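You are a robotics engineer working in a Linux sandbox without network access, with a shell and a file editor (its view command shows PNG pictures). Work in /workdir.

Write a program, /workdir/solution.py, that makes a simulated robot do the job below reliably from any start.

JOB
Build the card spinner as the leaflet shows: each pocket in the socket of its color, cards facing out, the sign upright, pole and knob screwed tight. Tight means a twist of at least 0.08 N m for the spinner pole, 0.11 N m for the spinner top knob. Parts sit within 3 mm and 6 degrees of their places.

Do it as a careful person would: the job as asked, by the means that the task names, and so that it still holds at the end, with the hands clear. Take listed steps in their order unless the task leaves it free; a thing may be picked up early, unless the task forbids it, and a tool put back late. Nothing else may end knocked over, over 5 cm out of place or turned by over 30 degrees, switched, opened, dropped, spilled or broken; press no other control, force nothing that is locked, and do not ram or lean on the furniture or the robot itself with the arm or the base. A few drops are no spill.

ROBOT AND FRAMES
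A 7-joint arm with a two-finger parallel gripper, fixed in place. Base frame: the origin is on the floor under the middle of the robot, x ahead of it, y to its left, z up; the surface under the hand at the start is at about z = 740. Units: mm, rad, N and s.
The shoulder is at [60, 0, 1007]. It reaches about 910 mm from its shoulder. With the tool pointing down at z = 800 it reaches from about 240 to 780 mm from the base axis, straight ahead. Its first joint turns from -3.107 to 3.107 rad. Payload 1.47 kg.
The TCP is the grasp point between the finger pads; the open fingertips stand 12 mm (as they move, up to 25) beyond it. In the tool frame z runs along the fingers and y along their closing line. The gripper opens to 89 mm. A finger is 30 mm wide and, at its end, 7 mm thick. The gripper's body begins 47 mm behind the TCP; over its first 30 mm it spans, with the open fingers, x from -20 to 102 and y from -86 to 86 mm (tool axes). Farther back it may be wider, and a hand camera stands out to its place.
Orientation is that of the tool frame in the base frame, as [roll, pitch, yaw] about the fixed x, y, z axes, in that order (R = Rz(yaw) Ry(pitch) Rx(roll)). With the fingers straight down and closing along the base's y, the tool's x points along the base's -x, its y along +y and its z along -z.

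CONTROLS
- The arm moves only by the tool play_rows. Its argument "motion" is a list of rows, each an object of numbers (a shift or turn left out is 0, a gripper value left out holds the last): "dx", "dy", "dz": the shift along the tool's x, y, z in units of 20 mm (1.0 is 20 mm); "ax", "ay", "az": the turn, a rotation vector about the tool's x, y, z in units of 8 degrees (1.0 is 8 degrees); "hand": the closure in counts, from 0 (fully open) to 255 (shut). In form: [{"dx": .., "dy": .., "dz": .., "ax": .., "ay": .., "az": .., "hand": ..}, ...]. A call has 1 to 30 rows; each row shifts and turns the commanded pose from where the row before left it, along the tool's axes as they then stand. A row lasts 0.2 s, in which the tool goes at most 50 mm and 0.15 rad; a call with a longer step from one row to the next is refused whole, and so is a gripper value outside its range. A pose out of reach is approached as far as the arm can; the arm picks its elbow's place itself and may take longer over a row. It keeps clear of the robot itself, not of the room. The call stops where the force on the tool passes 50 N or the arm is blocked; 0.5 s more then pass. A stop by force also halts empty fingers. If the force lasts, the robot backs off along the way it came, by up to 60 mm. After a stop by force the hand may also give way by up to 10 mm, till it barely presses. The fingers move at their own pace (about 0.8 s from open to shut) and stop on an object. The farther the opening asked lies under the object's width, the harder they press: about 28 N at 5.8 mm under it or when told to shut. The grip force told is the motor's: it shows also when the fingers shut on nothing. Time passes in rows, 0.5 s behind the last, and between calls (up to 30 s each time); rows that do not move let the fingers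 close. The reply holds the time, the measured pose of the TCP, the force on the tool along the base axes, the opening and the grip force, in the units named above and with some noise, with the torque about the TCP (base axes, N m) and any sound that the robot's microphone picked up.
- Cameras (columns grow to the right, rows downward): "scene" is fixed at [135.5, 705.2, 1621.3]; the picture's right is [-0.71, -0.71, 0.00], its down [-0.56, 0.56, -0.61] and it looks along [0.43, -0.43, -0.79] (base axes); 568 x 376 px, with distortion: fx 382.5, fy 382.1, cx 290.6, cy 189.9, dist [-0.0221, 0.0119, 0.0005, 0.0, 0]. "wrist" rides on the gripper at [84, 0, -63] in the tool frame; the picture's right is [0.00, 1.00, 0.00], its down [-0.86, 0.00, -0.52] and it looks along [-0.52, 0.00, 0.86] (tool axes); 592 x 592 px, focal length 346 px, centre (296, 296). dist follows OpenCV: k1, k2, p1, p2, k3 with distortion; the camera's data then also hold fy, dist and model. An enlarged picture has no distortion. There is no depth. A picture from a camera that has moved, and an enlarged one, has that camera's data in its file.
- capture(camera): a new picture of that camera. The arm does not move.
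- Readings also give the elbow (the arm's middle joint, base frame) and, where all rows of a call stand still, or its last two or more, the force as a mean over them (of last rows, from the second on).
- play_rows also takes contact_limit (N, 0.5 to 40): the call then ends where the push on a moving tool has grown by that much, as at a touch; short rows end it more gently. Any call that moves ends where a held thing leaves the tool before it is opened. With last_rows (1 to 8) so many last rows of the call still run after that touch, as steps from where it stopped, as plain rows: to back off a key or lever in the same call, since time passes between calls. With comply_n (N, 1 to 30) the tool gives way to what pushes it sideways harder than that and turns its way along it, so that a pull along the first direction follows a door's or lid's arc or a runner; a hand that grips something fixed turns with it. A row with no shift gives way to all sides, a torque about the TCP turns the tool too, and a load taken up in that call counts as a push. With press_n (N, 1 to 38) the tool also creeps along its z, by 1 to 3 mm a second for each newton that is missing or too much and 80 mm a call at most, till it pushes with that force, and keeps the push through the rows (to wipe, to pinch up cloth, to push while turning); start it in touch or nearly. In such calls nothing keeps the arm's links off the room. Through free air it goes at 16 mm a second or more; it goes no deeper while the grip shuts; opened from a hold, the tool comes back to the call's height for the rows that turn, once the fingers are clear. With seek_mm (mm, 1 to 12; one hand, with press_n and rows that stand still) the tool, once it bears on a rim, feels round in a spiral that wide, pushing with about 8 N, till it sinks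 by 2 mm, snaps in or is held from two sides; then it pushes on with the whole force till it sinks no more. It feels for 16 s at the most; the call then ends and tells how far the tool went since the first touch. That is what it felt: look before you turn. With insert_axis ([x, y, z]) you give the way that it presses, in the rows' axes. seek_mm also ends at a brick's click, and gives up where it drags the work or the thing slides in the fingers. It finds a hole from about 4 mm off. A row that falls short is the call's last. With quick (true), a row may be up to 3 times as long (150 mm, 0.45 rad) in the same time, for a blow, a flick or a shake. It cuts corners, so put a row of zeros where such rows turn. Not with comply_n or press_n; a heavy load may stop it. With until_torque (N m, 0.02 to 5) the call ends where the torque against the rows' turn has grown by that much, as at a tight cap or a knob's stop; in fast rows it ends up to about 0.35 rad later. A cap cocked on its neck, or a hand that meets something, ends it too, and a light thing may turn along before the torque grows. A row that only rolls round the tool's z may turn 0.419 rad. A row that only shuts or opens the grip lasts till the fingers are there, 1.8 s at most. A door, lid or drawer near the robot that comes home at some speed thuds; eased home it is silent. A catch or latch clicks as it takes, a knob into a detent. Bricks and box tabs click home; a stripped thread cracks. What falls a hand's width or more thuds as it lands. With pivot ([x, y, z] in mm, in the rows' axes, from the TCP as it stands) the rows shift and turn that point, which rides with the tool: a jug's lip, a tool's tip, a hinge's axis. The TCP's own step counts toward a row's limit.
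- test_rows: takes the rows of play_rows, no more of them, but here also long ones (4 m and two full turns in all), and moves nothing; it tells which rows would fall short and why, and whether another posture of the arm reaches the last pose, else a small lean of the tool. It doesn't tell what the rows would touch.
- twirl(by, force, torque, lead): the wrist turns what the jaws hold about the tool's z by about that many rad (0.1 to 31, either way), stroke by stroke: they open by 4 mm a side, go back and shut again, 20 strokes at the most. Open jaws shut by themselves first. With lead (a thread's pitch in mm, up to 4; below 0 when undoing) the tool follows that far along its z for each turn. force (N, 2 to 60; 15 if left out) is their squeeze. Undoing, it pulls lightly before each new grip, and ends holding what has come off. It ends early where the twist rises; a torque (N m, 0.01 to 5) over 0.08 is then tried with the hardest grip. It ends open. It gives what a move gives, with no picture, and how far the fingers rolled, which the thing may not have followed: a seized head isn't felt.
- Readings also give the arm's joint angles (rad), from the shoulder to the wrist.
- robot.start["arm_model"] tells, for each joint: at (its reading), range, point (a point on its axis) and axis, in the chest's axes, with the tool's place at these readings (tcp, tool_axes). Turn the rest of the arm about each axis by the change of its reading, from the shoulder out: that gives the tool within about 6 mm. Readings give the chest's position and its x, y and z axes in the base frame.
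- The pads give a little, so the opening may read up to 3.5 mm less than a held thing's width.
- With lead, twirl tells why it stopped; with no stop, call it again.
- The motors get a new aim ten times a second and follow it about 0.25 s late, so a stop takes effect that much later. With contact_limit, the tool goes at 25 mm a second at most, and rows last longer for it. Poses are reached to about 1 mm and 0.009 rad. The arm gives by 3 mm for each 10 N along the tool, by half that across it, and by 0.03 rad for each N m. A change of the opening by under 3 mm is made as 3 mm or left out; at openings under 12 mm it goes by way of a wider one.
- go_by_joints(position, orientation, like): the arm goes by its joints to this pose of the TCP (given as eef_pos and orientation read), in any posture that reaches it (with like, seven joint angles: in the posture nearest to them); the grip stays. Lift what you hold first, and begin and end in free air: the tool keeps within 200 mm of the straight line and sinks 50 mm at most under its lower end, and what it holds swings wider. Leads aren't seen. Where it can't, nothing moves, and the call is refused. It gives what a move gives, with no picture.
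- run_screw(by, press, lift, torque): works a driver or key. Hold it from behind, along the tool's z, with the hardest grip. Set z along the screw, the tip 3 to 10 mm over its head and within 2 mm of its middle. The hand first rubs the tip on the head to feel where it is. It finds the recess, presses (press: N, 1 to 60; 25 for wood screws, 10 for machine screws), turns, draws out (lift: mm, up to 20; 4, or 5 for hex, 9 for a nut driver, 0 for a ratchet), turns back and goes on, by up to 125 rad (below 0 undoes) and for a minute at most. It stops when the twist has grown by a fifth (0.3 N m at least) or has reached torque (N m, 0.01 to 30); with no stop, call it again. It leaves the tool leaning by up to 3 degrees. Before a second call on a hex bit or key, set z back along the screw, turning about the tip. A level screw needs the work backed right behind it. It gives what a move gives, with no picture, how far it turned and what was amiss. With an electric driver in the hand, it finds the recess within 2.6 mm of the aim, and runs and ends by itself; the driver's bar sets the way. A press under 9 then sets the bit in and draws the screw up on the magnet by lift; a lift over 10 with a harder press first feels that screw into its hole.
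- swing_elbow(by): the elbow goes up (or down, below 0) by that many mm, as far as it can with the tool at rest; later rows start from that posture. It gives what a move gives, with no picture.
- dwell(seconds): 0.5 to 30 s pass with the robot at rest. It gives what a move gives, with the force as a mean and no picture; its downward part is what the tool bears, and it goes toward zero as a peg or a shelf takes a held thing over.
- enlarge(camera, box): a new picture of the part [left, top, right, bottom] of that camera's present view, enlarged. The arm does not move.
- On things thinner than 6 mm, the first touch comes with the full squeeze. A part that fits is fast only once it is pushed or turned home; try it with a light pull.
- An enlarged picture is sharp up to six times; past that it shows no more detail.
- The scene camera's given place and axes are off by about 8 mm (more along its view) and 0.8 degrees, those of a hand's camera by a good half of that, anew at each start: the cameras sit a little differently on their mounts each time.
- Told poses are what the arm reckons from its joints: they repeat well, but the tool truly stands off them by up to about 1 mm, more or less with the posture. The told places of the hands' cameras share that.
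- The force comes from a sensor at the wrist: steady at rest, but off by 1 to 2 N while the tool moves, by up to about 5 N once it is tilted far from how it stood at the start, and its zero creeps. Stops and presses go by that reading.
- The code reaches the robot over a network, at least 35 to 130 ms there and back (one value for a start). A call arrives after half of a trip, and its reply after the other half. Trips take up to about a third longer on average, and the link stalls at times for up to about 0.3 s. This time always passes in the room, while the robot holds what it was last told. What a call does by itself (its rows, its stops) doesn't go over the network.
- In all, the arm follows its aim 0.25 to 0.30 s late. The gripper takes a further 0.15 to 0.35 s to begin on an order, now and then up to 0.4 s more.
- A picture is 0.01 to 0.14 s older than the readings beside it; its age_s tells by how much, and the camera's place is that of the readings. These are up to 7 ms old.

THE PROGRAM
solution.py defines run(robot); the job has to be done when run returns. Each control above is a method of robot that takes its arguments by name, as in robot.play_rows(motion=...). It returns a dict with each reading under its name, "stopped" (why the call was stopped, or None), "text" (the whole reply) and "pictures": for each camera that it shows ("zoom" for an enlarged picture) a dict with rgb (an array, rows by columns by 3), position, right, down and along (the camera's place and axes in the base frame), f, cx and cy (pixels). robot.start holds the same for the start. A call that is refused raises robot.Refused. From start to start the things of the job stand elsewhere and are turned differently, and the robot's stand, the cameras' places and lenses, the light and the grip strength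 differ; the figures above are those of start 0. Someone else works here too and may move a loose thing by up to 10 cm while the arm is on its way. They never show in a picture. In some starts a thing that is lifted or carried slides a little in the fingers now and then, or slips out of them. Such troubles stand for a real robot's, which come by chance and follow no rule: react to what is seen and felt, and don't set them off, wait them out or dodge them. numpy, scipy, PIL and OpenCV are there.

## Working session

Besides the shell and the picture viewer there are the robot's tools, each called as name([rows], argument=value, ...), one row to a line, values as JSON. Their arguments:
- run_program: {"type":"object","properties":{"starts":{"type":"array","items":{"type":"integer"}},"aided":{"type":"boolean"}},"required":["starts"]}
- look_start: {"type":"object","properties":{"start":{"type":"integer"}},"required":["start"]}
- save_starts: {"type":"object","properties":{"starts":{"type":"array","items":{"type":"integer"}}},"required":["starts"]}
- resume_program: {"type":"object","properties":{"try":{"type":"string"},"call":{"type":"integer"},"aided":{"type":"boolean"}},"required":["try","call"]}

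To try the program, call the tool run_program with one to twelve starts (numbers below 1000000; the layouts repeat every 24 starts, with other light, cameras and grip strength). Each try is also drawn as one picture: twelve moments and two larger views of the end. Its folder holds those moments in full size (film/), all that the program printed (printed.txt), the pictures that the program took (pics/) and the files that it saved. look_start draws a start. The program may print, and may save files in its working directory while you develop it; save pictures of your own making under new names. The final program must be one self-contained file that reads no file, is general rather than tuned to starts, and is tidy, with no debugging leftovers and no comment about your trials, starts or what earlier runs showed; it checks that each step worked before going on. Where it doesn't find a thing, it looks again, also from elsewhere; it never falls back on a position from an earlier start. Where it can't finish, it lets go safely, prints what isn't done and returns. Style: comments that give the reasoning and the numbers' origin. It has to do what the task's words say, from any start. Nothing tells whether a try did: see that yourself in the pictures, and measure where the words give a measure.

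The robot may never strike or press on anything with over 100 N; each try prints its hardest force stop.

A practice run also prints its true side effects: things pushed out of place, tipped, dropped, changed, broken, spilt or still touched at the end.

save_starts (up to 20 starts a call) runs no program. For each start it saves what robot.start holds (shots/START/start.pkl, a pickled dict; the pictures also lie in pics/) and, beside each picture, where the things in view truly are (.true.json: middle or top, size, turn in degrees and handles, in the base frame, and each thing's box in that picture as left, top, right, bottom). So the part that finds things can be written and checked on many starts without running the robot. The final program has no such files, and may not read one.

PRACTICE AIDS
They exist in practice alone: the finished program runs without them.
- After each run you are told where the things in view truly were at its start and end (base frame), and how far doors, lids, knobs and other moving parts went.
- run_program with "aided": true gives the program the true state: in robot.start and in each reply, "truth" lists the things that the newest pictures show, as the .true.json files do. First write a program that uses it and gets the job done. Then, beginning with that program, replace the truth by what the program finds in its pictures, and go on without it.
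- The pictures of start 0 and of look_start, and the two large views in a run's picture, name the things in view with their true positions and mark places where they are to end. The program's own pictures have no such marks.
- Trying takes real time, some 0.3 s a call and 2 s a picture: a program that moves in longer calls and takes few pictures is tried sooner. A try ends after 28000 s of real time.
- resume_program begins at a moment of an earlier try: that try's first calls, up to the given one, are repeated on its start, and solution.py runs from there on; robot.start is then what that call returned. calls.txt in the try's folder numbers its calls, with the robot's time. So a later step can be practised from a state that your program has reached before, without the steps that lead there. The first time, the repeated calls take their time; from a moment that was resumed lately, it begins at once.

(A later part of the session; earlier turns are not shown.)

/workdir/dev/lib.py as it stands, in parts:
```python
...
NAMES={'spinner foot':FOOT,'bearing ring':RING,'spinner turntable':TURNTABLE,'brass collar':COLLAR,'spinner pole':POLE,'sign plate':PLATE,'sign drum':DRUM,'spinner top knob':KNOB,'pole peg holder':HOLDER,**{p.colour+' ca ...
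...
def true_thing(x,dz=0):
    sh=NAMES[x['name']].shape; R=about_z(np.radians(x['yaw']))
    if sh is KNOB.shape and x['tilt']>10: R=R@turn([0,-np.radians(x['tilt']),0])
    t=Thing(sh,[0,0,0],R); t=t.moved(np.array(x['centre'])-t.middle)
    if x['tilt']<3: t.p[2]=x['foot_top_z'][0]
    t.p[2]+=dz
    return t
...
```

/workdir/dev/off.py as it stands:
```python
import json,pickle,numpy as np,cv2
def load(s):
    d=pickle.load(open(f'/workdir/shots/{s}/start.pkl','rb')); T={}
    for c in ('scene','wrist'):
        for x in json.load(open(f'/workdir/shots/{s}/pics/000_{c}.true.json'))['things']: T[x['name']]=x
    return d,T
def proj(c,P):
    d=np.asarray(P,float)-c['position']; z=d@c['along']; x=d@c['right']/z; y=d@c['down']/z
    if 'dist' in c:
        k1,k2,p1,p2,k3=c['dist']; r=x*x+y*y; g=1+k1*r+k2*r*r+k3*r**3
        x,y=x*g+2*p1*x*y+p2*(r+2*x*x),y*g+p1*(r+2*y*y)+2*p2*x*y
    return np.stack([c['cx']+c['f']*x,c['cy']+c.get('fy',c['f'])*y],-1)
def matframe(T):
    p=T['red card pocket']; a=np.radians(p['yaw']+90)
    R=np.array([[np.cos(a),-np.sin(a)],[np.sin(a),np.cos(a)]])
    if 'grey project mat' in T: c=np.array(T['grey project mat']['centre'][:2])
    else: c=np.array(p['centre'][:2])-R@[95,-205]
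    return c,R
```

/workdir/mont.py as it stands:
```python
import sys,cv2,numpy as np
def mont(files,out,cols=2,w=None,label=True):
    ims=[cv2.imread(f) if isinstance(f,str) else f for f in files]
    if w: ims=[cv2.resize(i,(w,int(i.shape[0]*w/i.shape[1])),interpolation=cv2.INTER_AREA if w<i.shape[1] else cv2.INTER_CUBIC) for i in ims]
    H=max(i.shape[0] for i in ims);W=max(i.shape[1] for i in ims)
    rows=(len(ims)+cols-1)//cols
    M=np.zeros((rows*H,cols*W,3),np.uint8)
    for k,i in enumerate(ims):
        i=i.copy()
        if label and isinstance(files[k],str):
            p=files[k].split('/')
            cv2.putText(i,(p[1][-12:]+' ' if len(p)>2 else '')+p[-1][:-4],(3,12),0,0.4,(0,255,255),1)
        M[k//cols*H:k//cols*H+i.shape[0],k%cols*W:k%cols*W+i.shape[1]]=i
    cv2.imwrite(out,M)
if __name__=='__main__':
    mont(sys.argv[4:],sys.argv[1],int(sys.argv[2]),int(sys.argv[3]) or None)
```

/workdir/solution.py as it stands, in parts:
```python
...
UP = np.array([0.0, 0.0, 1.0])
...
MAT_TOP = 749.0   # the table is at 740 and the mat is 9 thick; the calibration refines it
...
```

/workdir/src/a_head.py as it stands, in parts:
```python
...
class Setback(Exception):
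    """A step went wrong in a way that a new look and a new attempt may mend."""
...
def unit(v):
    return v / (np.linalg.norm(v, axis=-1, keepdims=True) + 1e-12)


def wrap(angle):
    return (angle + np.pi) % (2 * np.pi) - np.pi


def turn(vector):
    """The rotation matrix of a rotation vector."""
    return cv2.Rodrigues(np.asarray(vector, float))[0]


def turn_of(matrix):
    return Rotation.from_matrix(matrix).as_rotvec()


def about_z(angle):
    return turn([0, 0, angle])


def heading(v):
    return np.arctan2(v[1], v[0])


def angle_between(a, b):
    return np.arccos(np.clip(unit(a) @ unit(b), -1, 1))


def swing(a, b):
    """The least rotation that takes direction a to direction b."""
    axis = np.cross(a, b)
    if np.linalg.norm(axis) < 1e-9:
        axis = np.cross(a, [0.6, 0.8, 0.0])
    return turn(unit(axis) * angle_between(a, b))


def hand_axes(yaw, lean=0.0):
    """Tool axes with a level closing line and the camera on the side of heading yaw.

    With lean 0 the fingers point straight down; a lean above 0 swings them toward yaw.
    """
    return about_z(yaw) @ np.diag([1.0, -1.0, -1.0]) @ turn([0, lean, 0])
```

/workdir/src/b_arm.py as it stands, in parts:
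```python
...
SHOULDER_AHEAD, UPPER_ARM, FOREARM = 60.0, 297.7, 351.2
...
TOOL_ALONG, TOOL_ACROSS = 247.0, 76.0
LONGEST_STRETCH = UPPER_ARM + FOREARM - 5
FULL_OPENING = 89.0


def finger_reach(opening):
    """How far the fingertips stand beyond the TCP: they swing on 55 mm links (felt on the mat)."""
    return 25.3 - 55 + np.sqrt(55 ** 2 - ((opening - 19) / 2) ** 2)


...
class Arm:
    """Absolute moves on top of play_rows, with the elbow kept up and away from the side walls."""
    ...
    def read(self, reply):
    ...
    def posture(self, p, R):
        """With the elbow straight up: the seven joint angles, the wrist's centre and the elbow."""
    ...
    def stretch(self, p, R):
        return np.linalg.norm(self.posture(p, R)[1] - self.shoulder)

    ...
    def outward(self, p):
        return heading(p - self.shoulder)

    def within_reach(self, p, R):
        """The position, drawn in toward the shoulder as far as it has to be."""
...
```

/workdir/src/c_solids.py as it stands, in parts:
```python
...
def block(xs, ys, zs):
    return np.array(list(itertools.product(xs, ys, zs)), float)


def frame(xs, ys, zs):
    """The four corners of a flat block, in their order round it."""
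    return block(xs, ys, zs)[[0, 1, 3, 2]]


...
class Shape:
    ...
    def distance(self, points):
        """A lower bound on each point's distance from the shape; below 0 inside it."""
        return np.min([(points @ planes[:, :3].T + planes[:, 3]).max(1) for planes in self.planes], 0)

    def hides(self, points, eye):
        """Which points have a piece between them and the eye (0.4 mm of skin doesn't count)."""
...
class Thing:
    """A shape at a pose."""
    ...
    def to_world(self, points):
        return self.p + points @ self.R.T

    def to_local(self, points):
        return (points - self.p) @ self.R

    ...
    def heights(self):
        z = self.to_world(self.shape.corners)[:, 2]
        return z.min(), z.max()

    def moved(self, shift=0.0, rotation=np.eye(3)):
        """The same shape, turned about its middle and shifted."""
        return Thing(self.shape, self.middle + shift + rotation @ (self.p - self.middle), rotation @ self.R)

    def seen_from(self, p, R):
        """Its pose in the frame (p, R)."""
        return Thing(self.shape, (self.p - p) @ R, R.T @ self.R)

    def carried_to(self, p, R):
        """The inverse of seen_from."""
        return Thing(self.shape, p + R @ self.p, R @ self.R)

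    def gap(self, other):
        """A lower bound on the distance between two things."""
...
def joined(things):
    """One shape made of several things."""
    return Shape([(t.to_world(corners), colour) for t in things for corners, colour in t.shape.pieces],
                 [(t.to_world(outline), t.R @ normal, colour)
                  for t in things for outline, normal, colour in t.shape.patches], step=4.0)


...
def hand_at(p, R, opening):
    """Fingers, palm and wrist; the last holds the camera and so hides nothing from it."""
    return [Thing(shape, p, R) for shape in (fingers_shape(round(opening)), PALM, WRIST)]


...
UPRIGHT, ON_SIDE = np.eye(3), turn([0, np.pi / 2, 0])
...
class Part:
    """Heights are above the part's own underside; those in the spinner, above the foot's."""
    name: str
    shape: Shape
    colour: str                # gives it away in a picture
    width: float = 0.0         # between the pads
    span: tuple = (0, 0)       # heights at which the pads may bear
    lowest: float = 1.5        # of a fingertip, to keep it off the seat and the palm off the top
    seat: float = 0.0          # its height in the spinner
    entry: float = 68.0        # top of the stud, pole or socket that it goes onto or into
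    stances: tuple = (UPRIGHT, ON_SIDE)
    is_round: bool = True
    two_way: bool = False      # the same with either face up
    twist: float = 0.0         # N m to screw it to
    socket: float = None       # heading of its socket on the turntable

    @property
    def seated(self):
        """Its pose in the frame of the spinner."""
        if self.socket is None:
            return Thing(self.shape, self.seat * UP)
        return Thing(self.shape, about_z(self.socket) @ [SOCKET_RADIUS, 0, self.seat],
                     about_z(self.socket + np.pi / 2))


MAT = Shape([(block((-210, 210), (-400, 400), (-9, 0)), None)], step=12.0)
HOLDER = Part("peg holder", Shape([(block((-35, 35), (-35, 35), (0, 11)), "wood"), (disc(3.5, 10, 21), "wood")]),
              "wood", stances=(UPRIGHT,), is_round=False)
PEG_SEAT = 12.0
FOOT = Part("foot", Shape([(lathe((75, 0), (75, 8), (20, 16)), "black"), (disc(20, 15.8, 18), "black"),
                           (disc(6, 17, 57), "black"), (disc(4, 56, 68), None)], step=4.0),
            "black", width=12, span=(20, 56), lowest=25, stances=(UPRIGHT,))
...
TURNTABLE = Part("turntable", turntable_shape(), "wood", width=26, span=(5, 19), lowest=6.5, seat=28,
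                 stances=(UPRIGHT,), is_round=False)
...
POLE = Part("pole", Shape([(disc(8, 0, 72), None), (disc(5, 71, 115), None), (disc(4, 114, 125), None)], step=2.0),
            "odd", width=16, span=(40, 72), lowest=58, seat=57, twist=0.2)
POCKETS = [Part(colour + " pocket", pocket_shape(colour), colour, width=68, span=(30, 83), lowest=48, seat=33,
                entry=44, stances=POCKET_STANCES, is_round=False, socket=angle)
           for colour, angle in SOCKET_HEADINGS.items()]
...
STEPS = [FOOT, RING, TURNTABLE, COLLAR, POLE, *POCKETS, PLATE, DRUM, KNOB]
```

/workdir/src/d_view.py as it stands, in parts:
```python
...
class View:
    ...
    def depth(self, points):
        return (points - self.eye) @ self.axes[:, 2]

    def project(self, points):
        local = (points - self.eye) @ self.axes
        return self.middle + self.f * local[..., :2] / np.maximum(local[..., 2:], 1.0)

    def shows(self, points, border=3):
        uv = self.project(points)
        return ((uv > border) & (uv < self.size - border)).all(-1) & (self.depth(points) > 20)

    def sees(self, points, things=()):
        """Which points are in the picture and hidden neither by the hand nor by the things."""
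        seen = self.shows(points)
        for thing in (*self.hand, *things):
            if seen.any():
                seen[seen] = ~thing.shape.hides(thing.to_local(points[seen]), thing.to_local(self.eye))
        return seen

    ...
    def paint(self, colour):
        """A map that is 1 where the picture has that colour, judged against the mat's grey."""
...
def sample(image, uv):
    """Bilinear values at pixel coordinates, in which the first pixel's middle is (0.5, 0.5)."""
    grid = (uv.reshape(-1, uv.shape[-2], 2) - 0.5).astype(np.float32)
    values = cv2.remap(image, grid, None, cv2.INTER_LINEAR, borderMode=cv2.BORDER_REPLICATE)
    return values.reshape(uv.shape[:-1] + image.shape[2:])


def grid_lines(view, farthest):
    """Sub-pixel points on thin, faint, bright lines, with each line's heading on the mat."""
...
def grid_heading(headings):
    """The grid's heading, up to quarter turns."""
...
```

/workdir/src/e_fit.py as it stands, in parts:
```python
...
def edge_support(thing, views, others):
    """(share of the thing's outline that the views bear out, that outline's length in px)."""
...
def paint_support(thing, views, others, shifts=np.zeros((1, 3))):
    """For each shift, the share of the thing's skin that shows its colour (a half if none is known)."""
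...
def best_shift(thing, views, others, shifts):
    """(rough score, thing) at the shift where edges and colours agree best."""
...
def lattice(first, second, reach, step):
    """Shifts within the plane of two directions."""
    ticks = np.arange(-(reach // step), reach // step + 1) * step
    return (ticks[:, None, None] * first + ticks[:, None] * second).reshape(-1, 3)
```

```bash
cd /workdir && cat > src/f_bench.py <<'EOF'


# ---------------------------------------------------------------- what is on the table

X, Y = np.eye(3)[:2]
RESTING = np.array([4, 4, 0.3, 0.003, 0.003, 0.15])   # slack of a fit that keeps a thing level
PROPPED = np.array([5, 5, 5, 0.2, 0.2, 0.2])          # and of one that lets it lean on something
# Limits of likeness(): a thing at its true pose scores 1 to 1.4, a bare spot about 0.3.
STILL_THERE, FOUND = 0.7, 0.85


def likeness(thing, views, others):
    share, length = edge_support(thing, views, others)
    return share * length / (length + 20) + 0.5 * paint_support(thing, views, others)[0]


def in_sight(thing, view, others):
    """The share of the thing's near side that the view would show."""
    points = thing.to_world(thing.shape.skin[:120])
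    near = ~thing.shape.hides(thing.shape.skin[:120], thing.to_local(view.eye))
    return view.sees(points[near], others).mean()


def find_mat(views):
    """The mat, x pointing away from the robot: the rectangle that holds most of its gridded grey."""
    lines = [grid_lines(view, 700) for view in views]
    angle = grid_heading(np.concatenate([headings for _, headings in lines]))
    ticks = np.arange(-1300, 1300, 5.0)
    cells = np.stack(np.meshgrid(ticks, ticks, [MAT_TOP], indexing="ij"), -1)[:, :, 0] @ about_z(angle).T
    votes, seen = np.zeros((2,) + cells.shape[:2])
    for view, (uv, headings) in zip(views, lines):
        smooth = cv2.GaussianBlur(view.log, (0, 0), 2.5)
        view.grey = np.median(sample(smooth, uv[None, abs(wrap(4 * (headings - angle))) < 0.3])[0], axis=0)
        off = sample(smooth, view.project(cells)) - view.grey
        like = (abs(off.mean(-1)) < 0.25) & (np.ptp(off, axis=-1) < 0.07)
        shown = view.shows(cells) & (view.project(cells)[..., 1] < 370)  # lower rows show the fingers
        votes += shown * np.where(like, 1.0, -0.5)
        seen += shown
    votes /= np.maximum(seen, 1)
    # The robot stands before one of the long sides, which tells when only one end is seen.
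    found = []
    for quarter in range(4):
        axes = about_z(angle + quarter * np.pi / 2)
        box = ndimage.uniform_filter(votes, (161, 85) if quarter % 2 else (85, 161))
        middle = cells[box > 0.99 * box.max()].mean(0)
        found.append((box.max() * (1 + 0.3 * np.cos(heading(middle) - heading(axes[:, 0]))), middle, axes))
    return Thing(MAT, *max(found, key=lambda f: f[0])[1:])


class Bench:
    """The mat, the loose parts and the spinner so far, as the pictures last showed them."""

    def __init__(self, mat):
        self.mat = mat
        self.loose = {}       # part: thing
        self.missing = set()  # loose parts that were not where they had been
        self.built = []       # the parts of the spinner
        self.spinner = None   # all of them as one thing, turned as the turntable is

    def seat_of(self, part):
        return part.seated.carried_to(self.spinner.p, self.spinner.R)

    def join(self, part, R):
        """Counts the part as built in; R is how the spinner is turned."""
        foot = self.loose.pop(part) if part is FOOT else self.spinner
        self.built.append(part)
        self.spinner = Thing(joined([built.seated for built in self.built]), foot.p, R)

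    def things(self, but=None):
        return ([thing for part, thing in self.loose.items() if part is not but]
                + [self.seat_of(part) for part in self.built])

    def ground(self, points):
        """The height of the mat or the table under the points."""
        on_mat = (abs(self.mat.to_local(points)[..., :2]) < MAT.corners.max(0)[:2] + 2).all(-1)
        return self.mat.p[2] + np.where(on_mat, 0, MAT.corners[:, 2].min())

    def to_walls(self, points):
        """Distance to the booth's side walls, and to the leaflet that leans back behind the mat."""
        x, y, z = self.mat.to_local(points).T
        return np.minimum(520 - abs(y), 0.9 * (235 + 0.5 * z - x)).min()

    def set_down(self, thing):
        """The thing lowered or raised onto what is under its middle."""
        level = self.ground(thing.middle)
        if self.spinner and np.linalg.norm((thing.middle - self.spinner.p)[:2]) < 75:
            level += TURNTABLE.seat + 12 if TURNTABLE in self.built else 12
        return thing.moved((level - thing.heights[0]) * UP)

    def levelled(self, part, thing):
        """The thing in the nearest of the part's stances."""
        stance = min(part.stances, key=lambda R: self.lean_from(part, thing, R))
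        up = stance[2]
        if part.is_round:
            up = about_z(heading(thing.R[2]) - heading(up)) @ up
        return self.set_down(thing.moved(rotation=swing(thing.R @ up, UP)))

    @staticmethod
    def lean_from(part, thing, stance):
        if part.is_round:
            return abs(thing.tilt - angle_between(stance[2], UP))
        return angle_between(thing.R[2], stance[2])

    def polish(self, part, thing, views):
        """(likeness, thing) after a close fit: resting level, unless propped up fits clearly better."""
        others = self.things(part)
        spreads = (5, 4, 3, 3, 2.5, 2, 1.5, 1, 1)
        if part.two_way and thing.tilt > np.pi / 2:
            thing = thing.moved(rotation=turn(np.pi * thing.R[:, 0]))
        level = fit(self.levelled(part, thing), views, others, RESTING, spreads=spreads)
        best = likeness(level, views, others), level
        propped = fit(thing, views, others, PROPPED, spreads=spreads)
        flat = self.levelled(part, propped)
        if np.linalg.norm(turn_of(flat.R @ propped.R.T)) > 0.12 or propped.middle[2] - flat.middle[2] > 4:
            best = max(best, (likeness(propped, views, others) - 0.05, propped), key=lambda b: b[0])
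        return best

    def seeds(self, part, views, around, reach):
        """The spots where the part's colour gathers on no known thing, the strongest first."""
        cells = self.mat.to_world(np.stack(np.meshgrid(
            np.arange(-235, 245, 4.0), np.arange(-500, 500, 4.0), [0], indexing="ij"), -1)[:, :, 0])
        cells[..., 2] += np.ptp(part.shape.corners, axis=0).min() / (2 if part.socket is None else 1)
        votes, seen = np.zeros((2,) + cells.shape[:2])
        for view in views:
            free = np.ones(view.rgb.shape[:2], np.uint8)
            known = [t for t in self.things(part) if part.colour == "odd" or part.colour in t.shape.skin_colours]
            for thing in (*known, *view.hand):
                for corners in (thing.to_world(corners) for corners, _ in thing.shape.pieces):
                    if (view.depth(corners) > 5).all():
                        uv = np.clip(view.project(corners), -5000, 5000).astype(np.int32)
                        cv2.fillConvexPoly(free, cv2.convexHull(uv), 0)
            uv = view.project(cells)
            open_to_view = view.shows(cells) * sample(cv2.erode(free, np.ones((5, 5))).astype(np.float32), uv)
            votes += open_to_view * sample(view.paint(part.colour), uv)
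            seen += open_to_view
        heat = ndimage.gaussian_filter(votes / np.maximum(seen, 1), part.shape.radius / 9)
        if around is not None:
            heat *= np.linalg.norm((cells - around)[..., :2], axis=-1) < reach
        peaks = (heat == ndimage.maximum_filter(heat, 7)) & (heat > 0.04)
        return cells[peaks][np.argsort(-heat[peaks])][:8 if part.colour == "odd" else 4]

    def search(self, part, views, around=None, reach=0):
        """Looks for the part in every stance, all over the table or within reach of a place."""
        others, found = self.things(part), []
        shifts = lattice(X, Y, min(30, 0.6 * part.shape.radius + 8), 3 if part.shape.radius > 25 else 2)
        for seed in self.seeds(part, views, around, reach):
            for stance in part.stances:
                turns = 1 if part.is_round and abs(stance[2, 2]) > 0.99 else 12 if part.shape.radius < 40 else 24
                tries = [Thing(part.shape, seed, about_z(2 * np.pi * k / turns) @ stance) for k in range(turns)]
                tries = [best_shift(self.set_down(t.moved(seed - t.middle)), views, others, shifts) for t in tries]
                found += sorted(tries, key=lambda t: -t[0])[:2]
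        found = [self.polish(part, thing, views) for _, thing in sorted(found, key=lambda t: -t[0])[:10]]
        score, thing = max(found, key=lambda f: f[0], default=(0, None))
        if score > FOUND:
            self.loose[part] = thing
            self.missing.discard(part)
        return score > FOUND

    def find_pole_on_peg(self):
        """Polished steel mirrors its surroundings, so the holder tells best where the pole stands."""
        self.loose[POLE] = Thing(POLE.shape, self.loose[HOLDER].p + PEG_SEAT * UP)

    def on_peg(self):
        return (POLE in self.loose and HOLDER in self.loose and self.loose[POLE].tilt < 0.3
                and np.linalg.norm((self.loose[POLE].p - self.loose[HOLDER].p)[:2]) < 10)

    def review(self, view):
        """Checks the loose things that the view shows well, and finds those that were moved."""
        pegged = self.on_peg()
        for part, thing in list(self.loose.items()):
            others = self.things(part)
            if (part is POLE and pegged) or view.depth(thing.middle) > 450 or in_sight(thing, view, others) < 0.6:
                continue
            if part in self.missing or likeness(fit(thing, [view], others, RESTING), [view], others) < STILL_THERE:
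                self.missing.add(part)
                if self.search(part, [view], thing.middle, 130) and part is HOLDER and pegged:
                    self.find_pole_on_peg()

    def refine(self, part, views):
        """Fits a loose part closely. Returns whether the views bear it out."""
        if part is POLE and self.on_peg():
            seen = self.refine(HOLDER, views)
            self.find_pole_on_peg()
            return seen
        score, thing = self.polish(part, self.loose[part], views)
        if score > STILL_THERE:
            self.loose[part] = thing
            self.missing.discard(part)
        return score > STILL_THERE

    def follow_spinner(self, views, others=()):
        """Fits the spinner, which may have turned or been pushed. Returns whether it was seen."""
        others = [*self.loose.values(), *others]
        slack = np.array([2, 2, 0.2, 0.001, 0.001, 0.1])
        spinner = fit(self.spinner, views, others, slack)
        if likeness(spinner, views, others) < FOUND:
            turns = np.arange(36 if TURNTABLE in self.built else 1) * np.pi / 18
            tries = [best_shift(self.spinner.moved(rotation=about_z(angle)), views, others, lattice(X, Y, 120, 6))
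                     for angle in turns]
            tries = [fit(t, views, others, slack * 3, spreads=(10, 8, 6, 5, 4, 3, 2, 1.5, 1))
                     for _, t in sorted(tries, key=lambda t: -t[0])[:3]]
            spinner = max([spinner, *tries], key=lambda t: likeness(t, views, others))
        seen = likeness(spinner, views, others) > STILL_THERE
        if seen:
            self.spinner = Thing(spinner.shape, [*spinner.p[:2], self.mat.p[2]], about_z(heading(spinner.R[:, 0])))
        return seen
EOF
cat > src/g_plan.py <<'EOF'


# ---------------------------------------------------------------- choosing grasps and ways

YAWS = np.radians(np.arange(0, 360, 15))
LEANS = np.radians(np.arange(-180, 180, 5))
HOVER = 50.0  # the camera's axis meets the tool's about this far beyond the fingertips


def tool_for(in_hand, goal):
    """The tool's pose that brings a thing, held as in_hand, to the goal."""
    R = goal.R @ in_hand.R.T
    return goal.p - R @ in_hand.p, R


def wide_of(part, margin):
    """An opening that leaves the margin on each side; it stays under full, where the fingers are slow."""
    return min(part.width + 2 * margin, 85)


class Planner:
    """Weighs grasps and places by the arm's strain and by the room around the hand."""

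    def __init__(self, arm, bench):
        self.arm, self.bench = arm, bench

    def room(self, p, R, opening, things, load=None):
        """The least distance of hand, forearm and load from the things and the walls."""
        hand = hand_at(p, R, opening)
        bodies = hand + ([load] if load else [])
        _, wrist, elbow = self.arm.posture(p, R)
        links = np.concatenate([np.linspace(wrist, end, 7) for end in (p - TOOL_ALONG * R[:, 2], elbow)])
        gaps = [self.bench.to_walls(body.to_world(body.shape.corners)) for body in bodies]
        gaps += [min(body.heights[0] for body in hand[1:]) - self.bench.mat.p[2] - 4]
        for thing in things:
            gaps += [body.gap(thing) for body in bodies]
            gaps += [thing.shape.distance(thing.to_local(links)).min() - LINK_RADIUS]
        return min(gaps)

    def tightness(self, p, R, opening, things):
        """The cost of going straight down to a pose and back."""
        room = min(self.room(p + rise * UP, R, opening, things) for rise in (0, 30))
        return np.inf if room < 2.5 else 0.15 * max(15 - room, 0)

    def pad_place(self, part, thing, R):
        """(cost, TCP) at which the pads cover most of the span and the fingertips stay off the ground."""
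        tip, (low, high) = finger_reach(part.width), part.span
        line = thing.to_world(np.linspace([0, part.bearing_y, low], [0, part.bearing_y, high], 15))
        offsets = np.stack(np.meshgrid(np.arange(-24, 25, 2.0), [0], tip + np.arange(-30, 20, 0.5)), -1).reshape(-1, 3)
        places = line.mean(0) - offsets @ R.T
        x, _, z = np.moveaxis((line - places[:, None]) @ R, -1, 0)
        # A pad is 30 wide and 37 long; its outer 3 mm can't be counted on.
        inside = np.minimum(15 - abs(x), np.minimum(tip - z, z - tip + 37))
        covered = np.clip(inside / 3 + 0.3, 0, 1).mean(1) * (high - low)
        wide = wide_of(part, 8) / 2 + 7
        tips = places[:, None] + block((-15, 15), (-wide, wide), [tip]) @ R.T
        allowed = ((tips[..., 2] >= self.bench.ground(tips) + 1.5) & (thing.to_local(tips)[..., 2] >= part.lowest)).all(1)
        costs = (2 * (1 - np.minimum(covered / min(high - low, 28), 1)) + 0.004 * abs(offsets[:, 0])
                 + 0.001 * (tip - offsets[:, 2]) + np.where(allowed & (covered > 3), 0, np.inf))
        return costs.min(), places[costs.argmin()]

    def grasps(self, part):
        """(cost, pose) of the grasps that the arm reaches, the cheapest first."""
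        thing, found = self.bench.loose[part], []
        if part.socket is not None:
            yaws = (-np.pi / 2, np.pi / 2)
        elif abs(thing.R[2, 2]) > 0.9:
            yaws = YAWS + heading(thing.to_local(self.arm.shoulder))
        else:
            yaws = heading(thing.R[2]) + np.array([0, np.pi])
        for yaw, lean in itertools.product(yaws, LEANS):
            R = thing.R @ hand_axes(yaw, lean)
            # Beyond these leans the camera or the wrist would meet the table.
            if R[2, 2] > -0.4 or R[2, 0] < -0.5 or abs(R[2, 1]) > 0.3:
                continue
            if self.arm.strain(thing.middle - 20 * R[:, 2], R) == np.inf:
                continue
            cost, p = self.pad_place(part, thing, R)
            cost += max(self.arm.strain(p + rise * UP, R) for rise in (0, HOVER)) + angle_between(R[:, 2], -UP)
            # The hand keeps its turn when in doubt, so that a new look doesn't change the plan.
            found.append((cost + 0.1 * np.linalg.norm(turn_of(R @ self.arm.R.T)), p, R))
        return sorted((f for f in found if f[0] < np.inf), key=lambda f: f[0])

    def seats(self, part):
        """(cost, thing, how far it slides down) for each way to put the part on the spinner."""
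        seat, slide = self.bench.seat_of(part), part.entry - part.seat
        if part.socket is not None:
            return [(0, seat, slide)]
        out = self.arm.outward(seat.p)
        # With the sockets on the diagonals, no pocket calls for the last joint's stop or the longest reach.
        return [(0.6 * (1 + np.cos(4 * yaw)) * (part is TURNTABLE), Thing(part.shape, seat.p, about_z(out + yaw)), slide)
                for yaw in YAWS]

    def free_spots(self, part, near, room):
        """(cost, place) on the mat, within easy reach and away from other things, the cheapest first."""
        spots = self.bench.mat.to_world(block(np.arange(-150, 151, 20), np.arange(-340, 341, 20), [0]))
        free = np.min([t.shape.distance(t.to_local(spots + 5 * UP)) for t in self.bench.things(part)], 0)
        reach = np.linalg.norm((spots - self.arm.shoulder)[:, :2], axis=1)
        costs = (0.03 * np.maximum(room - free, 0) + 0.01 * np.maximum(abs(reach - 520) - 90, 0)
                 + 0.002 * np.linalg.norm(spots - near, axis=1) + np.where(free > part.shape.radius + 15, 0, np.inf))
        chosen = []
        for k in np.argsort(costs):
            if costs[k] < np.inf and all(np.linalg.norm(spots[k] - spot) > 55 for _, spot in chosen):
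                chosen.append((costs[k], spots[k]))
        return chosen[:8]

    def parkings(self, part, thing, stance):
        """Like seats(), for the ways to put the part on the mat in a stance."""
        found = []
        for cost, spot in self.free_spots(part, thing.middle, part.shape.radius + 90):
            for yaw in YAWS:
                goal = Thing(part.shape, spot, about_z(self.arm.outward(spot) + yaw) @ stance)
                goal = self.bench.set_down(goal.moved(spot - goal.middle))
                # A lying part is next taken with the camera over its top end: that is to point outward.
                found.append((cost + 0.5 * abs(wrap(yaw)) * (abs(stance[2, 2]) < 0.9), goal, 0))
        return found

    def place(self, part, in_hand, goals, bound=np.inf):
        """(cost, goal) that suits the way the part is held."""
        tries = []
        for cost, goal, slide in goals:
            p, R = tool_for(in_hand, goal)
            if R[2, 2] < -0.38 and R[2, 0] > -0.5 and cost < bound:
                strain = max(self.arm.strain(p + rise * UP, R) for rise in (0, slide + 10))
                tries.append((cost + strain + 0.5 * angle_between(R[:, 2], -UP), p, R, goal))
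        best, things = (bound, None), self.bench.things(part)
        for cost, p, R, goal in sorted(tries, key=lambda t: t[0])[:60]:
            if cost >= best[0]:
                break
            cost += self.tightness(p, R, wide_of(part, 6), things)
            if cost < best[0]:
                best = cost, goal
        return best

    def transfer(self, part, goals, true_to_axis=False):
        """The tool's pose for the best grasp that also serves one of the goals, or None.

        true_to_axis: the part is to be screwed, so its axis has to be the tool's.
        """
        thing, things, best = self.bench.loose[part], self.bench.things(part), (np.inf, None)
        opening = wide_of(part, 8)
        for cost, p, R in self.grasps(part):
            if cost >= best[0]:
                break
            in_hand = thing.seen_from(p, R)
            if true_to_axis and in_hand.R[2, 2] > -0.9999:
                continue
            if min(body.gap(thing) for body in hand_at(p, R, opening)) < 1.5:
                continue
            cost += self.tightness(p, R, opening, things)
            further, goal = self.place(part, in_hand, goals, best[0] - cost) if cost < best[0] else (0, None)
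            if goal:
                best = cost + further, (p, R)
        return best[1]

    def route(self, p, R, load=None, part=None):
        """Three runs of poses: up, across and down, as low as is safe. load is in the tool's frame."""
        arm, things = self.arm, self.bench.things(part)
        start, far = arm.aim_p, np.linalg.norm((p - arm.aim_p)[:2]) > 40
        # Over longer ways all stays above the loose parts, which may have been moved unseen: an empty
        # hand above the pole (137), a load above the pockets (84), since it could fall.
        floor = self.bench.mat.p[2] + (0 if not far else 100 if load else 150)
        for height in np.arange(min(start[2], p[2]), 1200, 15):
            first, last = (np.array([*end[:2], max(end[2], height)]) for end in (start, p))
            across = [(arm.within_reach(q, S), S) for q, S in arm.line(first, arm.aim_R, last, R, 30)]
            for q, S in across:
                carried = load and load.carried_to(q, S)
                lowest = min(body.heights[0] for body in hand_at(q, S, arm.opening) + ([carried] if load else []))
                if lowest < floor or self.room(q, S, arm.opening, things, carried) < (20 if far else 10):
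                    break
            else:
                return ([(arm.within_reach(q, S), S) for q, S in arm.line(start, arm.aim_R, first, arm.aim_R, 30)],
                        across, [(arm.within_reach(q, S), S) for q, S in arm.line(last, R, p, R, 30)])
        raise Setback("no free way")
EOF
python3 - <<'EOF'
s=open('/workdir/src/b_arm.py').read()
s=s.replace("LONGEST_STRETCH = UPPER_ARM + FOREARM - 5\n","LONGEST_STRETCH = UPPER_ARM + FOREARM - 5\nLINK_RADIUS = 60.0\n")
open('/workdir/src/b_arm.py','w').write(s)
s=open('/workdir/src/c_solids.py').read()
s=s.replace("    lowest: float = 1.5 ","    bearing_y: float = 0.0     # and where along the part's y\n    lowest: float = 1.5 ")
s=s.replace("span=(30, 83), lowest=48, seat=33,\n                entry=44,","span=(30, 83), bearing_y=2,\n                lowest=48, seat=33, entry=44,")
open('/workdir/src/c_solids.py','w').write(s)
EOF
cat > dev/p1.py <<'EOF'
from lib import *
import time
class FakeRobot: pass
def fake(s):
    d,T=load(s); c,R2=matframe(T); M=np.eye(3); M[:2,:2]=R2
    r=FakeRobot(); r.start=d; arm=Arm(r); b=Bench(Thing(MAT,[*c,749],M))
    for n,p in NAMES.items():
        if n in T: b.loose[p]=true_thing(T[n])
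    if HOLDER not in b.loose: b.loose[HOLDER]=Thing(HOLDER.shape,b.loose[POLE].p-[0,0,12],M)
    return arm,b,Planner(arm,b)
def desc(arm,p,R):
    q=arm.posture(p,R)[0]; return 'l%d q7 %.1f s%d'%(np.degrees(np.arcsin(R[2,0])),q[6],arm.stretch(p,R))
def setarm(arm,p,R): arm.p=arm.aim_p=p; arm.R=arm.aim_R=R; arm.joints=arm.posture(p,R)[0]
if __name__=='__main__':
  for s in map(int,sys.argv[1:]):
    arm,b,pl=fake(s); f=b.loose[FOOT]; d=np.linalg.norm((f.p-arm.shoulder)[:2])
    if d>660: b.loose[FOOT]=f.moved(-unit((f.p-arm.shoulder)*[1,1,0])*min(45,d-640))
    b.join(FOOT,np.eye(3)); out=[]; t0=time.time(); setarm(arm,b.mat.p+[-100,0,300],hand_axes(0))
    for part in STEPS[1:]:
        for k in range(4):
            t1=time.time(); th=b.loose[part]
            for kind,goals in (('seat',lambda:pl.seats(part)),('up',lambda:pl.parkings(part,th,UPRIGHT)),('side',lambda:pl.parkings(part,th,ON_SIDE))):
                G=goals(); g=pl.transfer(part,G,kind=='seat' and part.twist>0)
                if g: break
            if not g: out.append(part.name+' NONE'); break
            ih=th.seen_from(*g); c,goal=pl.place(part,ih,G); pp=tool_for(ih,goal)
            setarm(arm,g[0]+[0,0,40],g[1]); arm.opening=part.width
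            tgt=pp[0]+UP*((part.entry-part.seat if kind=='seat' else 0)+40)
            rt=pl.route(tgt,pp[1],ih,part); qq=np.array([arm.posture(*x)[0] for x in rt[1]])
            out.append('%s %s[%s > %s c%.1f z%d q5 %.1f q6 %.2f]%.1fs'%(part.name.split()[0][:4] if 'sign' not in part.name else part.name[5:],kind if kind!='seat' else '',desc(arm,*g),desc(arm,*pp),c,max(x[0][2] for x in rt[1]),abs(qq[:,4]).max(),qq[:,5].min(),time.time()-t1))
            setarm(arm,tgt,pp[1])
            if kind=='seat':
                b.loose.pop(part); b.join(part,goal.R if part is TURNTABLE else b.spinner.R); break
            b.loose[part]=goal
    print(s,'%.0fs'%(time.time()-t0),'\n   '.join(out),flush=True)
EOF
cd dev && python3 p1.py 0 21
```

```text
0 36s bear [l0 q7 -0.8 s351 > l0 q7 -0.0 s551 c1.5 z889 q5 0.0 q6 0.87]10.3s
   turn [l35 q7 0.0 s630 > l35 q7 2.2 s593 c2.2 z892 q5 0.7 q6 0.50]0.8s
   bras [l0 q7 1.6 s586 > l0 q7 0.1 s554 c1.6 z884 q5 0.0 q6 1.10]13.5s
   pole [l0 q7 -0.5 s346 > l0 q7 0.1 s565 c0.0 z944 q5 0.0 q6 1.02]1.0s
   yell [l-9 q7 -2.8 s404 > l-9 q7 2.1 s493 c0.5 z967 q5 0.2 q6 0.90]0.5s
   gree [l0 q7 3.1 s545 > l0 q7 0.7 s596 c1.8 z968 q5 0.0 q6 1.28]0.4s
   blue [l0 q7 -3.1 s434 > l0 q7 -0.7 s596 c1.8 z1028 q5 0.0 q6 1.30]0.5s
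   red [l0 q7 -3.0 s547 > l0 q7 -2.3 s523 c2.1 z1028 q5 0.0 q6 1.40]0.3s
   plate [l0 q7 -0.5 s591 > l0 q7 0.0 s568 c0.0 z994 q5 0.0 q6 1.18]0.7s
   drum [l0 q7 -0.0 s426 > l0 q7 -0.1 s573 c0.7 z1002 q5 0.0 q6 1.04]7.0s
   top knob NONE
21 48s bear [l0 q7 0.5 s373 > l0 q7 0.5 s588 c1.4 z882 q5 0.0 q6 0.84]11.6s
   turn [l14 q7 -0.0 s618 > l14 q7 0.9 s547 c1.5 z892 q5 0.2 q6 0.85]2.4s
   bras [l0 q7 0.5 s545 > l0 q7 0.1 s590 c1.6 z884 q5 0.0 q6 1.03]21.9s
   pole [l0 q7 -0.5 s408 > l0 q7 0.1 s601 c0.0 z944 q5 0.0 q6 1.05]1.0s
   yell [l0 q7 -3.1 s469 > l0 q7 -0.7 s633 c1.5 z1028 q5 0.0 q6 1.33]0.5s
   gree [l0 q7 2.9 s599 > l0 q7 -2.3 s559 c2.1 z1028 q5 0.0 q6 1.48]0.8s
   blue [l0 q7 2.9 s480 > l0 q7 2.3 s559 c2.1 z968 q5 0.0 q6 1.18]0.3s
   red [l0 q7 3.1 s580 > l0 q7 0.7 s633 c2.5 z968 q5 0.0 q6 1.39]0.3s
   plate [l0 q7 1.0 s426 > l0 q7 0.1 s604 c0.1 z994 q5 0.0 q6 0.99]1.1s
   drum [l0 q7 1.6 s539 > l0 q7 -0.1 s608 c0.9 z1002 q5 0.0 q6 1.26]4.9s
   top up[l-24 q7 -0.7 s637 > l65 q7 -2.4 s617 c1.6 z894 q5 0.9 q6 1.01]0.5s
   top [l0 q7 -0.5 s489 > l0 q7 -0.0 s620 c0.3 z1009 q5 0.0 q6 1.06]1.3s
```

```bash
cd /workdir && python3 - <<'EOF'
s=open('src/g_plan.py').read()
s=s.replace('''def wide_of(part, margin):''','''def held_as(part, thing, p, R):
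    """The thing's pose in the tool's frame. A round one is counted as turned with y on the closing line."""
    held = thing.seen_from(p, R)
    if part.is_round:
        held.R = held.R @ about_z(heading(-held.R[1]) - np.pi / 2)
    return held


def wide_of(part, margin):''')
s=s.replace('''    def parkings(self, part, thing, stance):
        """Like seats(), for the ways to put the part on the mat in a stance."""
        found = []
        for cost, spot in self.free_spots(part, thing.middle, part.shape.radius + 90):
            for yaw in YAWS:
                goal = Thing(part.shape, spot, about_z(self.arm.outward(spot) + yaw) @ stance)
                goal = self.bench.set_down(goal.moved(spot - goal.middle))
                # A lying part is next taken with the camera over its top end: that is to point outward.
                found.append((cost + 0.5 * abs(wrap(yaw)) * (abs(stance[2, 2]) < 0.9), goal, 0))
        return found
''','''    def parkings(self, part, near, stances):
        """Like seats(), for the ways to put the part on the mat in one of the stances."""
        found = []
        for (cost, spot), stance, yaw in itertools.product(
                self.free_spots(part, near, part.shape.radius + 90), stances, YAWS):
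            goal = Thing(part.shape, spot, about_z(self.arm.outward(spot) + yaw) @ stance)
            goal = self.bench.set_down(goal.moved(spot - goal.middle))
            # A lying part is next taken with the camera over its top end, which had best point outward.
            askew = abs(wrap(heading(goal.R[:, 2]) - self.arm.outward(spot))) * (abs(stance[2, 2]) < 0.9)
            found.append((cost + 0.5 * askew, goal, 0))
        return found
''')
old=s[s.index('    def place(self, part'):s.index('    def route(self')]
new='''    def place(self, part, in_hand, goals):
        """(cost, goal) that best suits the way the part is held; the goal is None if none does."""
        tries = []
        for cost, goal, slide in goals:
            p, R = tool_for(in_hand, goal)
            if R[2, 2] < -0.38 and R[2, 0] > -0.5:
                strain = max(self.arm.strain(p + rise * UP, R) for rise in {0, slide + 10})
                tries.append((cost + strain + 0.5 * angle_between(R[:, 2], -UP), p, R, goal))
        best, things = (np.inf, None), self.bench.things(part)
        for cost, p, R, goal in sorted(tries, key=lambda t: t[0])[:60]:
            if cost >= best[0]:
                break
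            cost += self.tightness(p, R, wide_of(part, 6), things)
            if cost < best[0]:
                best = cost, goal
        return best

    def transfer(self, part, goals, true_to_axis=False):
        """The tool's pose for the best grasp that also serves one of the goals, or None.

        true_to_axis: the part is to be screwed, so its axis has to be the tool's.
        """
        thing, things, opening = self.bench.loose[part], self.bench.things(part), wide_of(part, 8)
        best, places, least = (np.inf, None), {}, 0.0
        for cost, p, R in self.grasps(part):
            if cost + least >= best[0]:
                break
            in_hand = held_as(part, thing, p, R)
            if true_to_axis and in_hand.R[2, 2] > -0.9999:
                continue
            alike = (*in_hand.p.round(), *in_hand.R.round(2).ravel())
            if alike not in places:
                fits = min(body.gap(thing) for body in hand_at(p, R, opening)) > 1.5
                places[alike] = self.place(part, in_hand, goals)[0] if fits else np.inf
                # Other grasps will hardly find a much better place than the best so far.
                least = min(places.values()) - 0.4 if min(places.values()) < np.inf else 0.0
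            if cost + places[alike] < best[0]:
                cost += places[alike] + self.tightness(p, R, opening, things)
                best = min(best, (cost, (p, R)), key=lambda b: b[0])
        return best[1]

'''
s=s.replace(old,new)
open('src/g_plan.py','w').write(s)
s=open('dev/p1.py').read()
s=s.replace("pl.parkings(part,th,UPRIGHT)","pl.parkings(part,th.middle,[UPRIGHT])").replace("pl.parkings(part,th,ON_SIDE)","pl.parkings(part,th.middle,[ON_SIDE,ON_SIDE.T])").replace("ih=th.seen_from(*g)","ih=held_as(part,th,*g)")
s=s.replace("""out.append('%s %s[%s > %s c%.1f z%d q5 %.1f q6 %.2f]%.1fs'%(""","""(lambda x: out.append(x) if (abs(g[1][2,0])>.01 or kind!='seat' or c>2.6 or time.time()-t1>4) else 0)('%s %s[%s > %s c%.1f z%d q5 %.1f q6 %.2f]%.1fs'%(""")
open('dev/p1.py','w').write(s)
EOF
cd dev && (python3 p1.py 0 1 2 3 4 5 6 7 8 9 10 11 > ../tmp/a.txt 2>&1 & python3 p1.py 12 13 14 15 16 17 18 19 20 21 22 23 > ../tmp/b.txt 2>&1; wait; cat ../tmp/a.txt ../tmp/b.txt)
```

```text
0 13s turn [l35 q7 0.0 s630 > l35 q7 2.2 s593 c2.2 z892 q5 0.7 q6 0.50]0.6s
   yell [l-9 q7 -2.8 s404 > l-9 q7 2.1 s493 c0.5 z967 q5 0.2 q6 0.90]0.5s
   top side[l0 q7 0.1 s463 > l0 q7 -2.6 s502 c0.9 z900 q5 0.0 q6 0.99]1.1s
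   top up[l-24 q7 0.4 s608 > l64 q7 -2.5 s577 c1.6 z895 q5 0.9 q6 0.62]0.6s
1 17s turn [l29 q7 0.0 s631 > l29 q7 2.0 s521 c2.2 z892 q5 0.6 q6 0.58]0.8s
   yell [l-5 q7 -2.9 s471 > l-5 q7 2.2 s482 c0.4 z952 q5 0.1 q6 1.02]0.5s
   top side[l-5 q7 -0.3 s472 > l-5 q7 2.6 s514 c1.0 z900 q5 0.1 q6 0.97]3.1s
   top side[l0 q7 -0.5 s536 > l0 q7 0.0 s537 c0.1 z825 q5 0.0 q6 0.94]1.5s
   top side[l0 q7 0.0 s537 > l0 q7 0.0 s537 c0.1 z825 q5 0.0 q6 0.94]0.9s
   top side[l0 q7 0.0 s537 > l0 q7 0.0 s537 c0.1 z825 q5 0.0 q6 0.94]1.0s
2 18s turn [l0 q7 0.5 s586 > l0 q7 -0.3 s388 c1.2 z888 q5 0.0 q6 0.88]4.2s
   yell [l-5 q7 2.9 s384 > l-5 q7 -2.2 s348 c0.4 z1027 q5 0.1 q6 1.16]0.8s
   red [l-14 q7 2.7 s461 > l-14 q7 -0.6 s490 c1.9 z967 q5 0.3 q6 0.84]0.5s
   top up[l-24 q7 1.1 s274 > l64 q7 -2.3 s601 c1.9 z1194 q5 1.2 q6 0.92]1.9s
3 14s turn [l35 q7 0.0 s636 > l35 q7 1.9 s560 c2.2 z892 q5 0.7 q6 0.50]0.5s
   top side[l0 q7 0.2 s457 > l0 q7 -2.6 s446 c0.9 z825 q5 0.0 q6 0.77]1.1s
   top side[l0 q7 0.5 s444 > l0 q7 0.0 s445 c0.0 z825 q5 0.0 q6 0.77]1.6s
   top up[l-24 q7 0.0 s567 > l64 q7 2.5 s575 c1.3 z822 q5 0.9 q6 0.54]0.4s
4 13s turn [l29 q7 0.0 s624 > l29 q7 -1.8 s542 c2.1 z892 q5 0.6 q6 0.57]0.7s
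   yell [l-10 q7 -2.7 s408 > l-10 q7 -2.1 s506 c0.5 z922 q5 0.2 q6 0.79]0.2s
   plate [l25 q7 0.0 s613 > l25 q7 0.9 s495 c0.5 z999 q5 0.3 q6 0.62]0.7s
   top side[l-14 q7 -1.2 s408 > l30 q7 -0.0 s558 c1.0 z885 q5 0.3 q6 0.20]1.5s
   top side[l0 q7 0.0 s552 > l0 q7 0.0 s532 c0.0 z825 q5 0.0 q6 0.93]0.8s
   top side[l0 q7 0.0 s532 > l0 q7 0.0 s532 c0.0 z825 q5 0.0 q6 0.93]0.9s
   top side[l0 q7 0.0 s532 > l0 q7 0.0 s532 c0.0 z825 q5 0.0 q6 0.93]0.9s
5 12s turn [l14 q7 0.3 s611 > l14 q7 0.5 s483 c1.5 z892 q5 0.1 q6 0.68]1.9s
   yell [l-4 q7 -3.1 s397 > l-4 q7 -0.7 s598 c0.1 z1027 q5 0.1 q6 1.17]0.4s
   top up[l-24 q7 -1.2 s594 > l65 q7 -2.4 s588 c1.5 z894 q5 1.0 q6 1.15]0.6s
6 15s turn [l14 q7 0.0 s617 > l14 q7 -0.1 s433 c1.7 z892 q5 0.0 q6 0.59]2.3s
   yell [l-4 q7 -3.0 s409 > l-4 q7 -2.2 s447 c0.4 z1027 q5 0.1 q6 1.17]0.3s
   top side[l0 q7 0.7 s581 > l0 q7 0.0 s537 c0.2 z900 q5 0.0 q6 1.11]1.1s
   top side[l0 q7 0.0 s535 > l0 q7 0.0 s535 c0.0 z825 q5 0.0 q6 0.93]1.0s
   top side[l0 q7 0.0 s535 > l0 q7 0.0 s535 c0.0 z825 q5 0.0 q6 0.93]0.9s
   top side[l0 q7 0.0 s535 > l0 q7 0.0 s535 c0.0 z825 q5 0.0 q6 0.93]1.0s
7 13s turn [l20 q7 -0.4 s615 > l20 q7 -0.9 s489 c1.7 z892 q5 0.3 q6 0.65]1.5s
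   yell [l-10 q7 -2.7 s351 > l-10 q7 2.1 s493 c0.5 z967 q5 0.2 q6 0.89]0.6s
   plate [l10 q7 -0.6 s606 > l10 q7 -0.0 s532 c0.1 z996 q5 0.1 q6 0.95]0.9s
   top up[l-24 q7 -0.8 s328 > l64 q7 2.7 s549 c1.4 z894 q5 1.0 q6 0.42]0.6s
8 12s turn [l14 q7 0.0 s617 > l14 q7 1.7 s407 c1.7 z892 q5 0.3 q6 0.77]2.0s
   yell [l-4 q7 -3.1 s444 > l-4 q7 -2.2 s375 c0.4 z1027 q5 0.1 q6 1.17]0.3s
   drum [l5 q7 0.0 s619 > l5 q7 -0.0 s429 c0.9 z1003 q5 0.0 q6 1.05]1.3s
   top up[l-24 q7 -1.4 s600 > l64 q7 -2.4 s595 c1.5 z894 q5 1.0 q6 1.21]0.5s
9 16s yell [l-4 q7 3.1 s404 > l-4 q7 2.2 s416 c0.4 z922 q5 0.1 q6 0.87]0.2s
   blue [l-9 q7 2.8 s397 > l-9 q7 -0.6 s541 c1.8 z1027 q5 0.2 q6 1.06]0.6s
   top side[l0 q7 -0.5 s281 > l0 q7 0.0 s375 c0.2 z900 q5 0.0 q6 0.88]1.3s
   top up[l-24 q7 0.0 s497 > l64 q7 -2.7 s562 c1.3 z822 q5 0.8 q6 0.52]0.4s
10 12s turn [l29 q7 -0.0 s630 > l29 q7 1.5 s477 c2.1 z892 q5 0.7 q6 0.50]0.8s
   yell [l-5 q7 -3.0 s469 > l-5 q7 -0.7 s607 c0.1 z1027 q5 0.1 q6 1.23]0.4s
   drum [l20 q7 -0.7 s631 > l19 q7 -0.0 s482 c1.2 z1006 q5 0.2 q6 0.81]2.2s
   top up[l-24 q7 0.4 s427 > l64 q7 -2.7 s550 c1.4 z822 q5 1.0 q6 0.37]0.5s
11 14s bear [l-10 q7 0.2 s242 > l-10 q7 0.5 s592 c1.5 z885 q5 0.1 q6 1.01]1.0s
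   turn [l9 q7 0.0 s607 > l9 q7 0.2 s527 c1.4 z890 q5 0.0 q6 0.85]2.9s
   yell [l-4 q7 -3.0 s360 > l-4 q7 -0.7 s623 c0.3 z1027 q5 0.1 q6 1.16]0.4s
   top up[l-24 q7 -0.4 s413 > l64 q7 2.7 s549 c1.4 z894 q5 0.8 q6 0.56]0.6s
12 18s turn [l14 q7 0.3 s625 > l14 q7 0.9 s443 c1.5 z892 q5 0.3 q6 0.69]2.5s
   yell [l-5 q7 -3.1 s444 > l-5 q7 -0.7 s549 c0.1 z1027 q5 0.1 q6 1.20]0.5s
   drum [l14 q7 -1.0 s618 > l14 q7 0.0 s450 c1.1 z1005 q5 0.2 q6 0.87]1.8s
   top side[l-5 q7 1.5 s393 > l-5 q7 -1.9 s339 c1.1 z900 q5 0.1 q6 0.84]4.2s
   top up[l-24 q7 0.6 s425 > l64 q7 -2.7 s497 c1.4 z822 q5 1.2 q6 0.23]0.6s
13 14s turn [l24 q7 -0.0 s615 > l24 q7 1.9 s541 c2.0 z892 q5 0.5 q6 0.67]1.0s
   yell [l-4 q7 -2.9 s410 > l-4 q7 -0.7 s608 c0.1 z1027 q5 0.1 q6 1.18]0.4s
   top up[l-24 q7 -1.1 s484 > l64 q7 2.4 s618 c1.4 z894 q5 1.1 q6 0.36]0.7s
Traceback (most recent call last):
  File "/workdir/dev/p1.py", line 29, in <module>
    rt=pl.route(tgt,pp[1],ih,part); qq=np.array([arm.posture(*x)[0] for x in rt[1]])
  File "/workdir/src/g_plan.py", line 186, in route
    raise Setback("no free way")
lib.Setback: no free way
```

```bash
cd /workdir/dev && cat > p2.py <<'EOF'
from p1 import *
arm,b,pl=fake(int(sys.argv[1])); b.join(FOOT,np.eye(3))
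for part in STEPS[1:-1]: b.loose.pop(part); b.join(part,np.eye(3))
th=b.loose[KNOB]; G=pl.parkings(KNOB,th.middle,[UPRIGHT]); things=b.things(KNOB)
print([b.mat.to_local(s).round() for c,s in pl.free_spots(KNOB,th.middle,110)])
for c,p,R in pl.grasps(KNOB):
    ih=held_as(KNOB,th,p,R)
    if abs(ih.R[2,2])>0.38:
        print('%.2f'%c,desc(arm,p,R),ih.p,ih.R[:,2],'own %.1f'%min(x.gap(th) for x in hand_at(p,R,44)),'room %.1f'%pl.room(p,R,44,things),pl.place(KNOB,ih,G)[0])
        if ih.R[2,2]<0 and R[2,0]<0:
            for cc,g,_ in G[:48]:
                pp=tool_for(ih,g); q=arm.posture(*pp)[0]; print('    ',desc(arm,*pp),q[4:6],'%.1f'%arm.strain(*pp),'%.1f'%pl.room(*pp,40,things))
EOF
python3 p2.py 1 | head -70
```

```text
[array([  30., -340.,    0.]), array([  30., -280.,    0.]), array([  30., -220.,    0.]), array([ -50., -180.,    0.]), array([-110., -180.,    0.]), array([  30., -160.,    0.]), array([  90., -300.,    0.]), array([  90., -240.,    0.])]
0.75 l-24 q7 -0.3 s565 [19.03 -0.   11.74] [-0.91 -0.    0.42] own 7.9 room 7.9 inf
0.83 l-29 q7 -0.2 s587 [18.19 -0.    9.62] [-0.87 -0.    0.5 ] own 7.9 room 8.0 inf
1.73 l24 q7 2.9 s565 [-19.03   0.    11.74] [0.91 0.   0.42] own 7.9 room 7.9 inf
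1.84 l29 q7 2.9 s587 [-18.19   0.     9.62] [0.87 0.   0.5 ] own 7.9 room 8.0 inf
1.94 l35 q7 2.9 s608 [-19.2   -0.     8.07] [0.82 0.   0.57] own 7.9 room 9.2 inf
2.35 l40 q7 2.9 s627 [-20.09  -0.     6.12] [0.77 0.   0.64] own 7.9 room 10.0 inf
```

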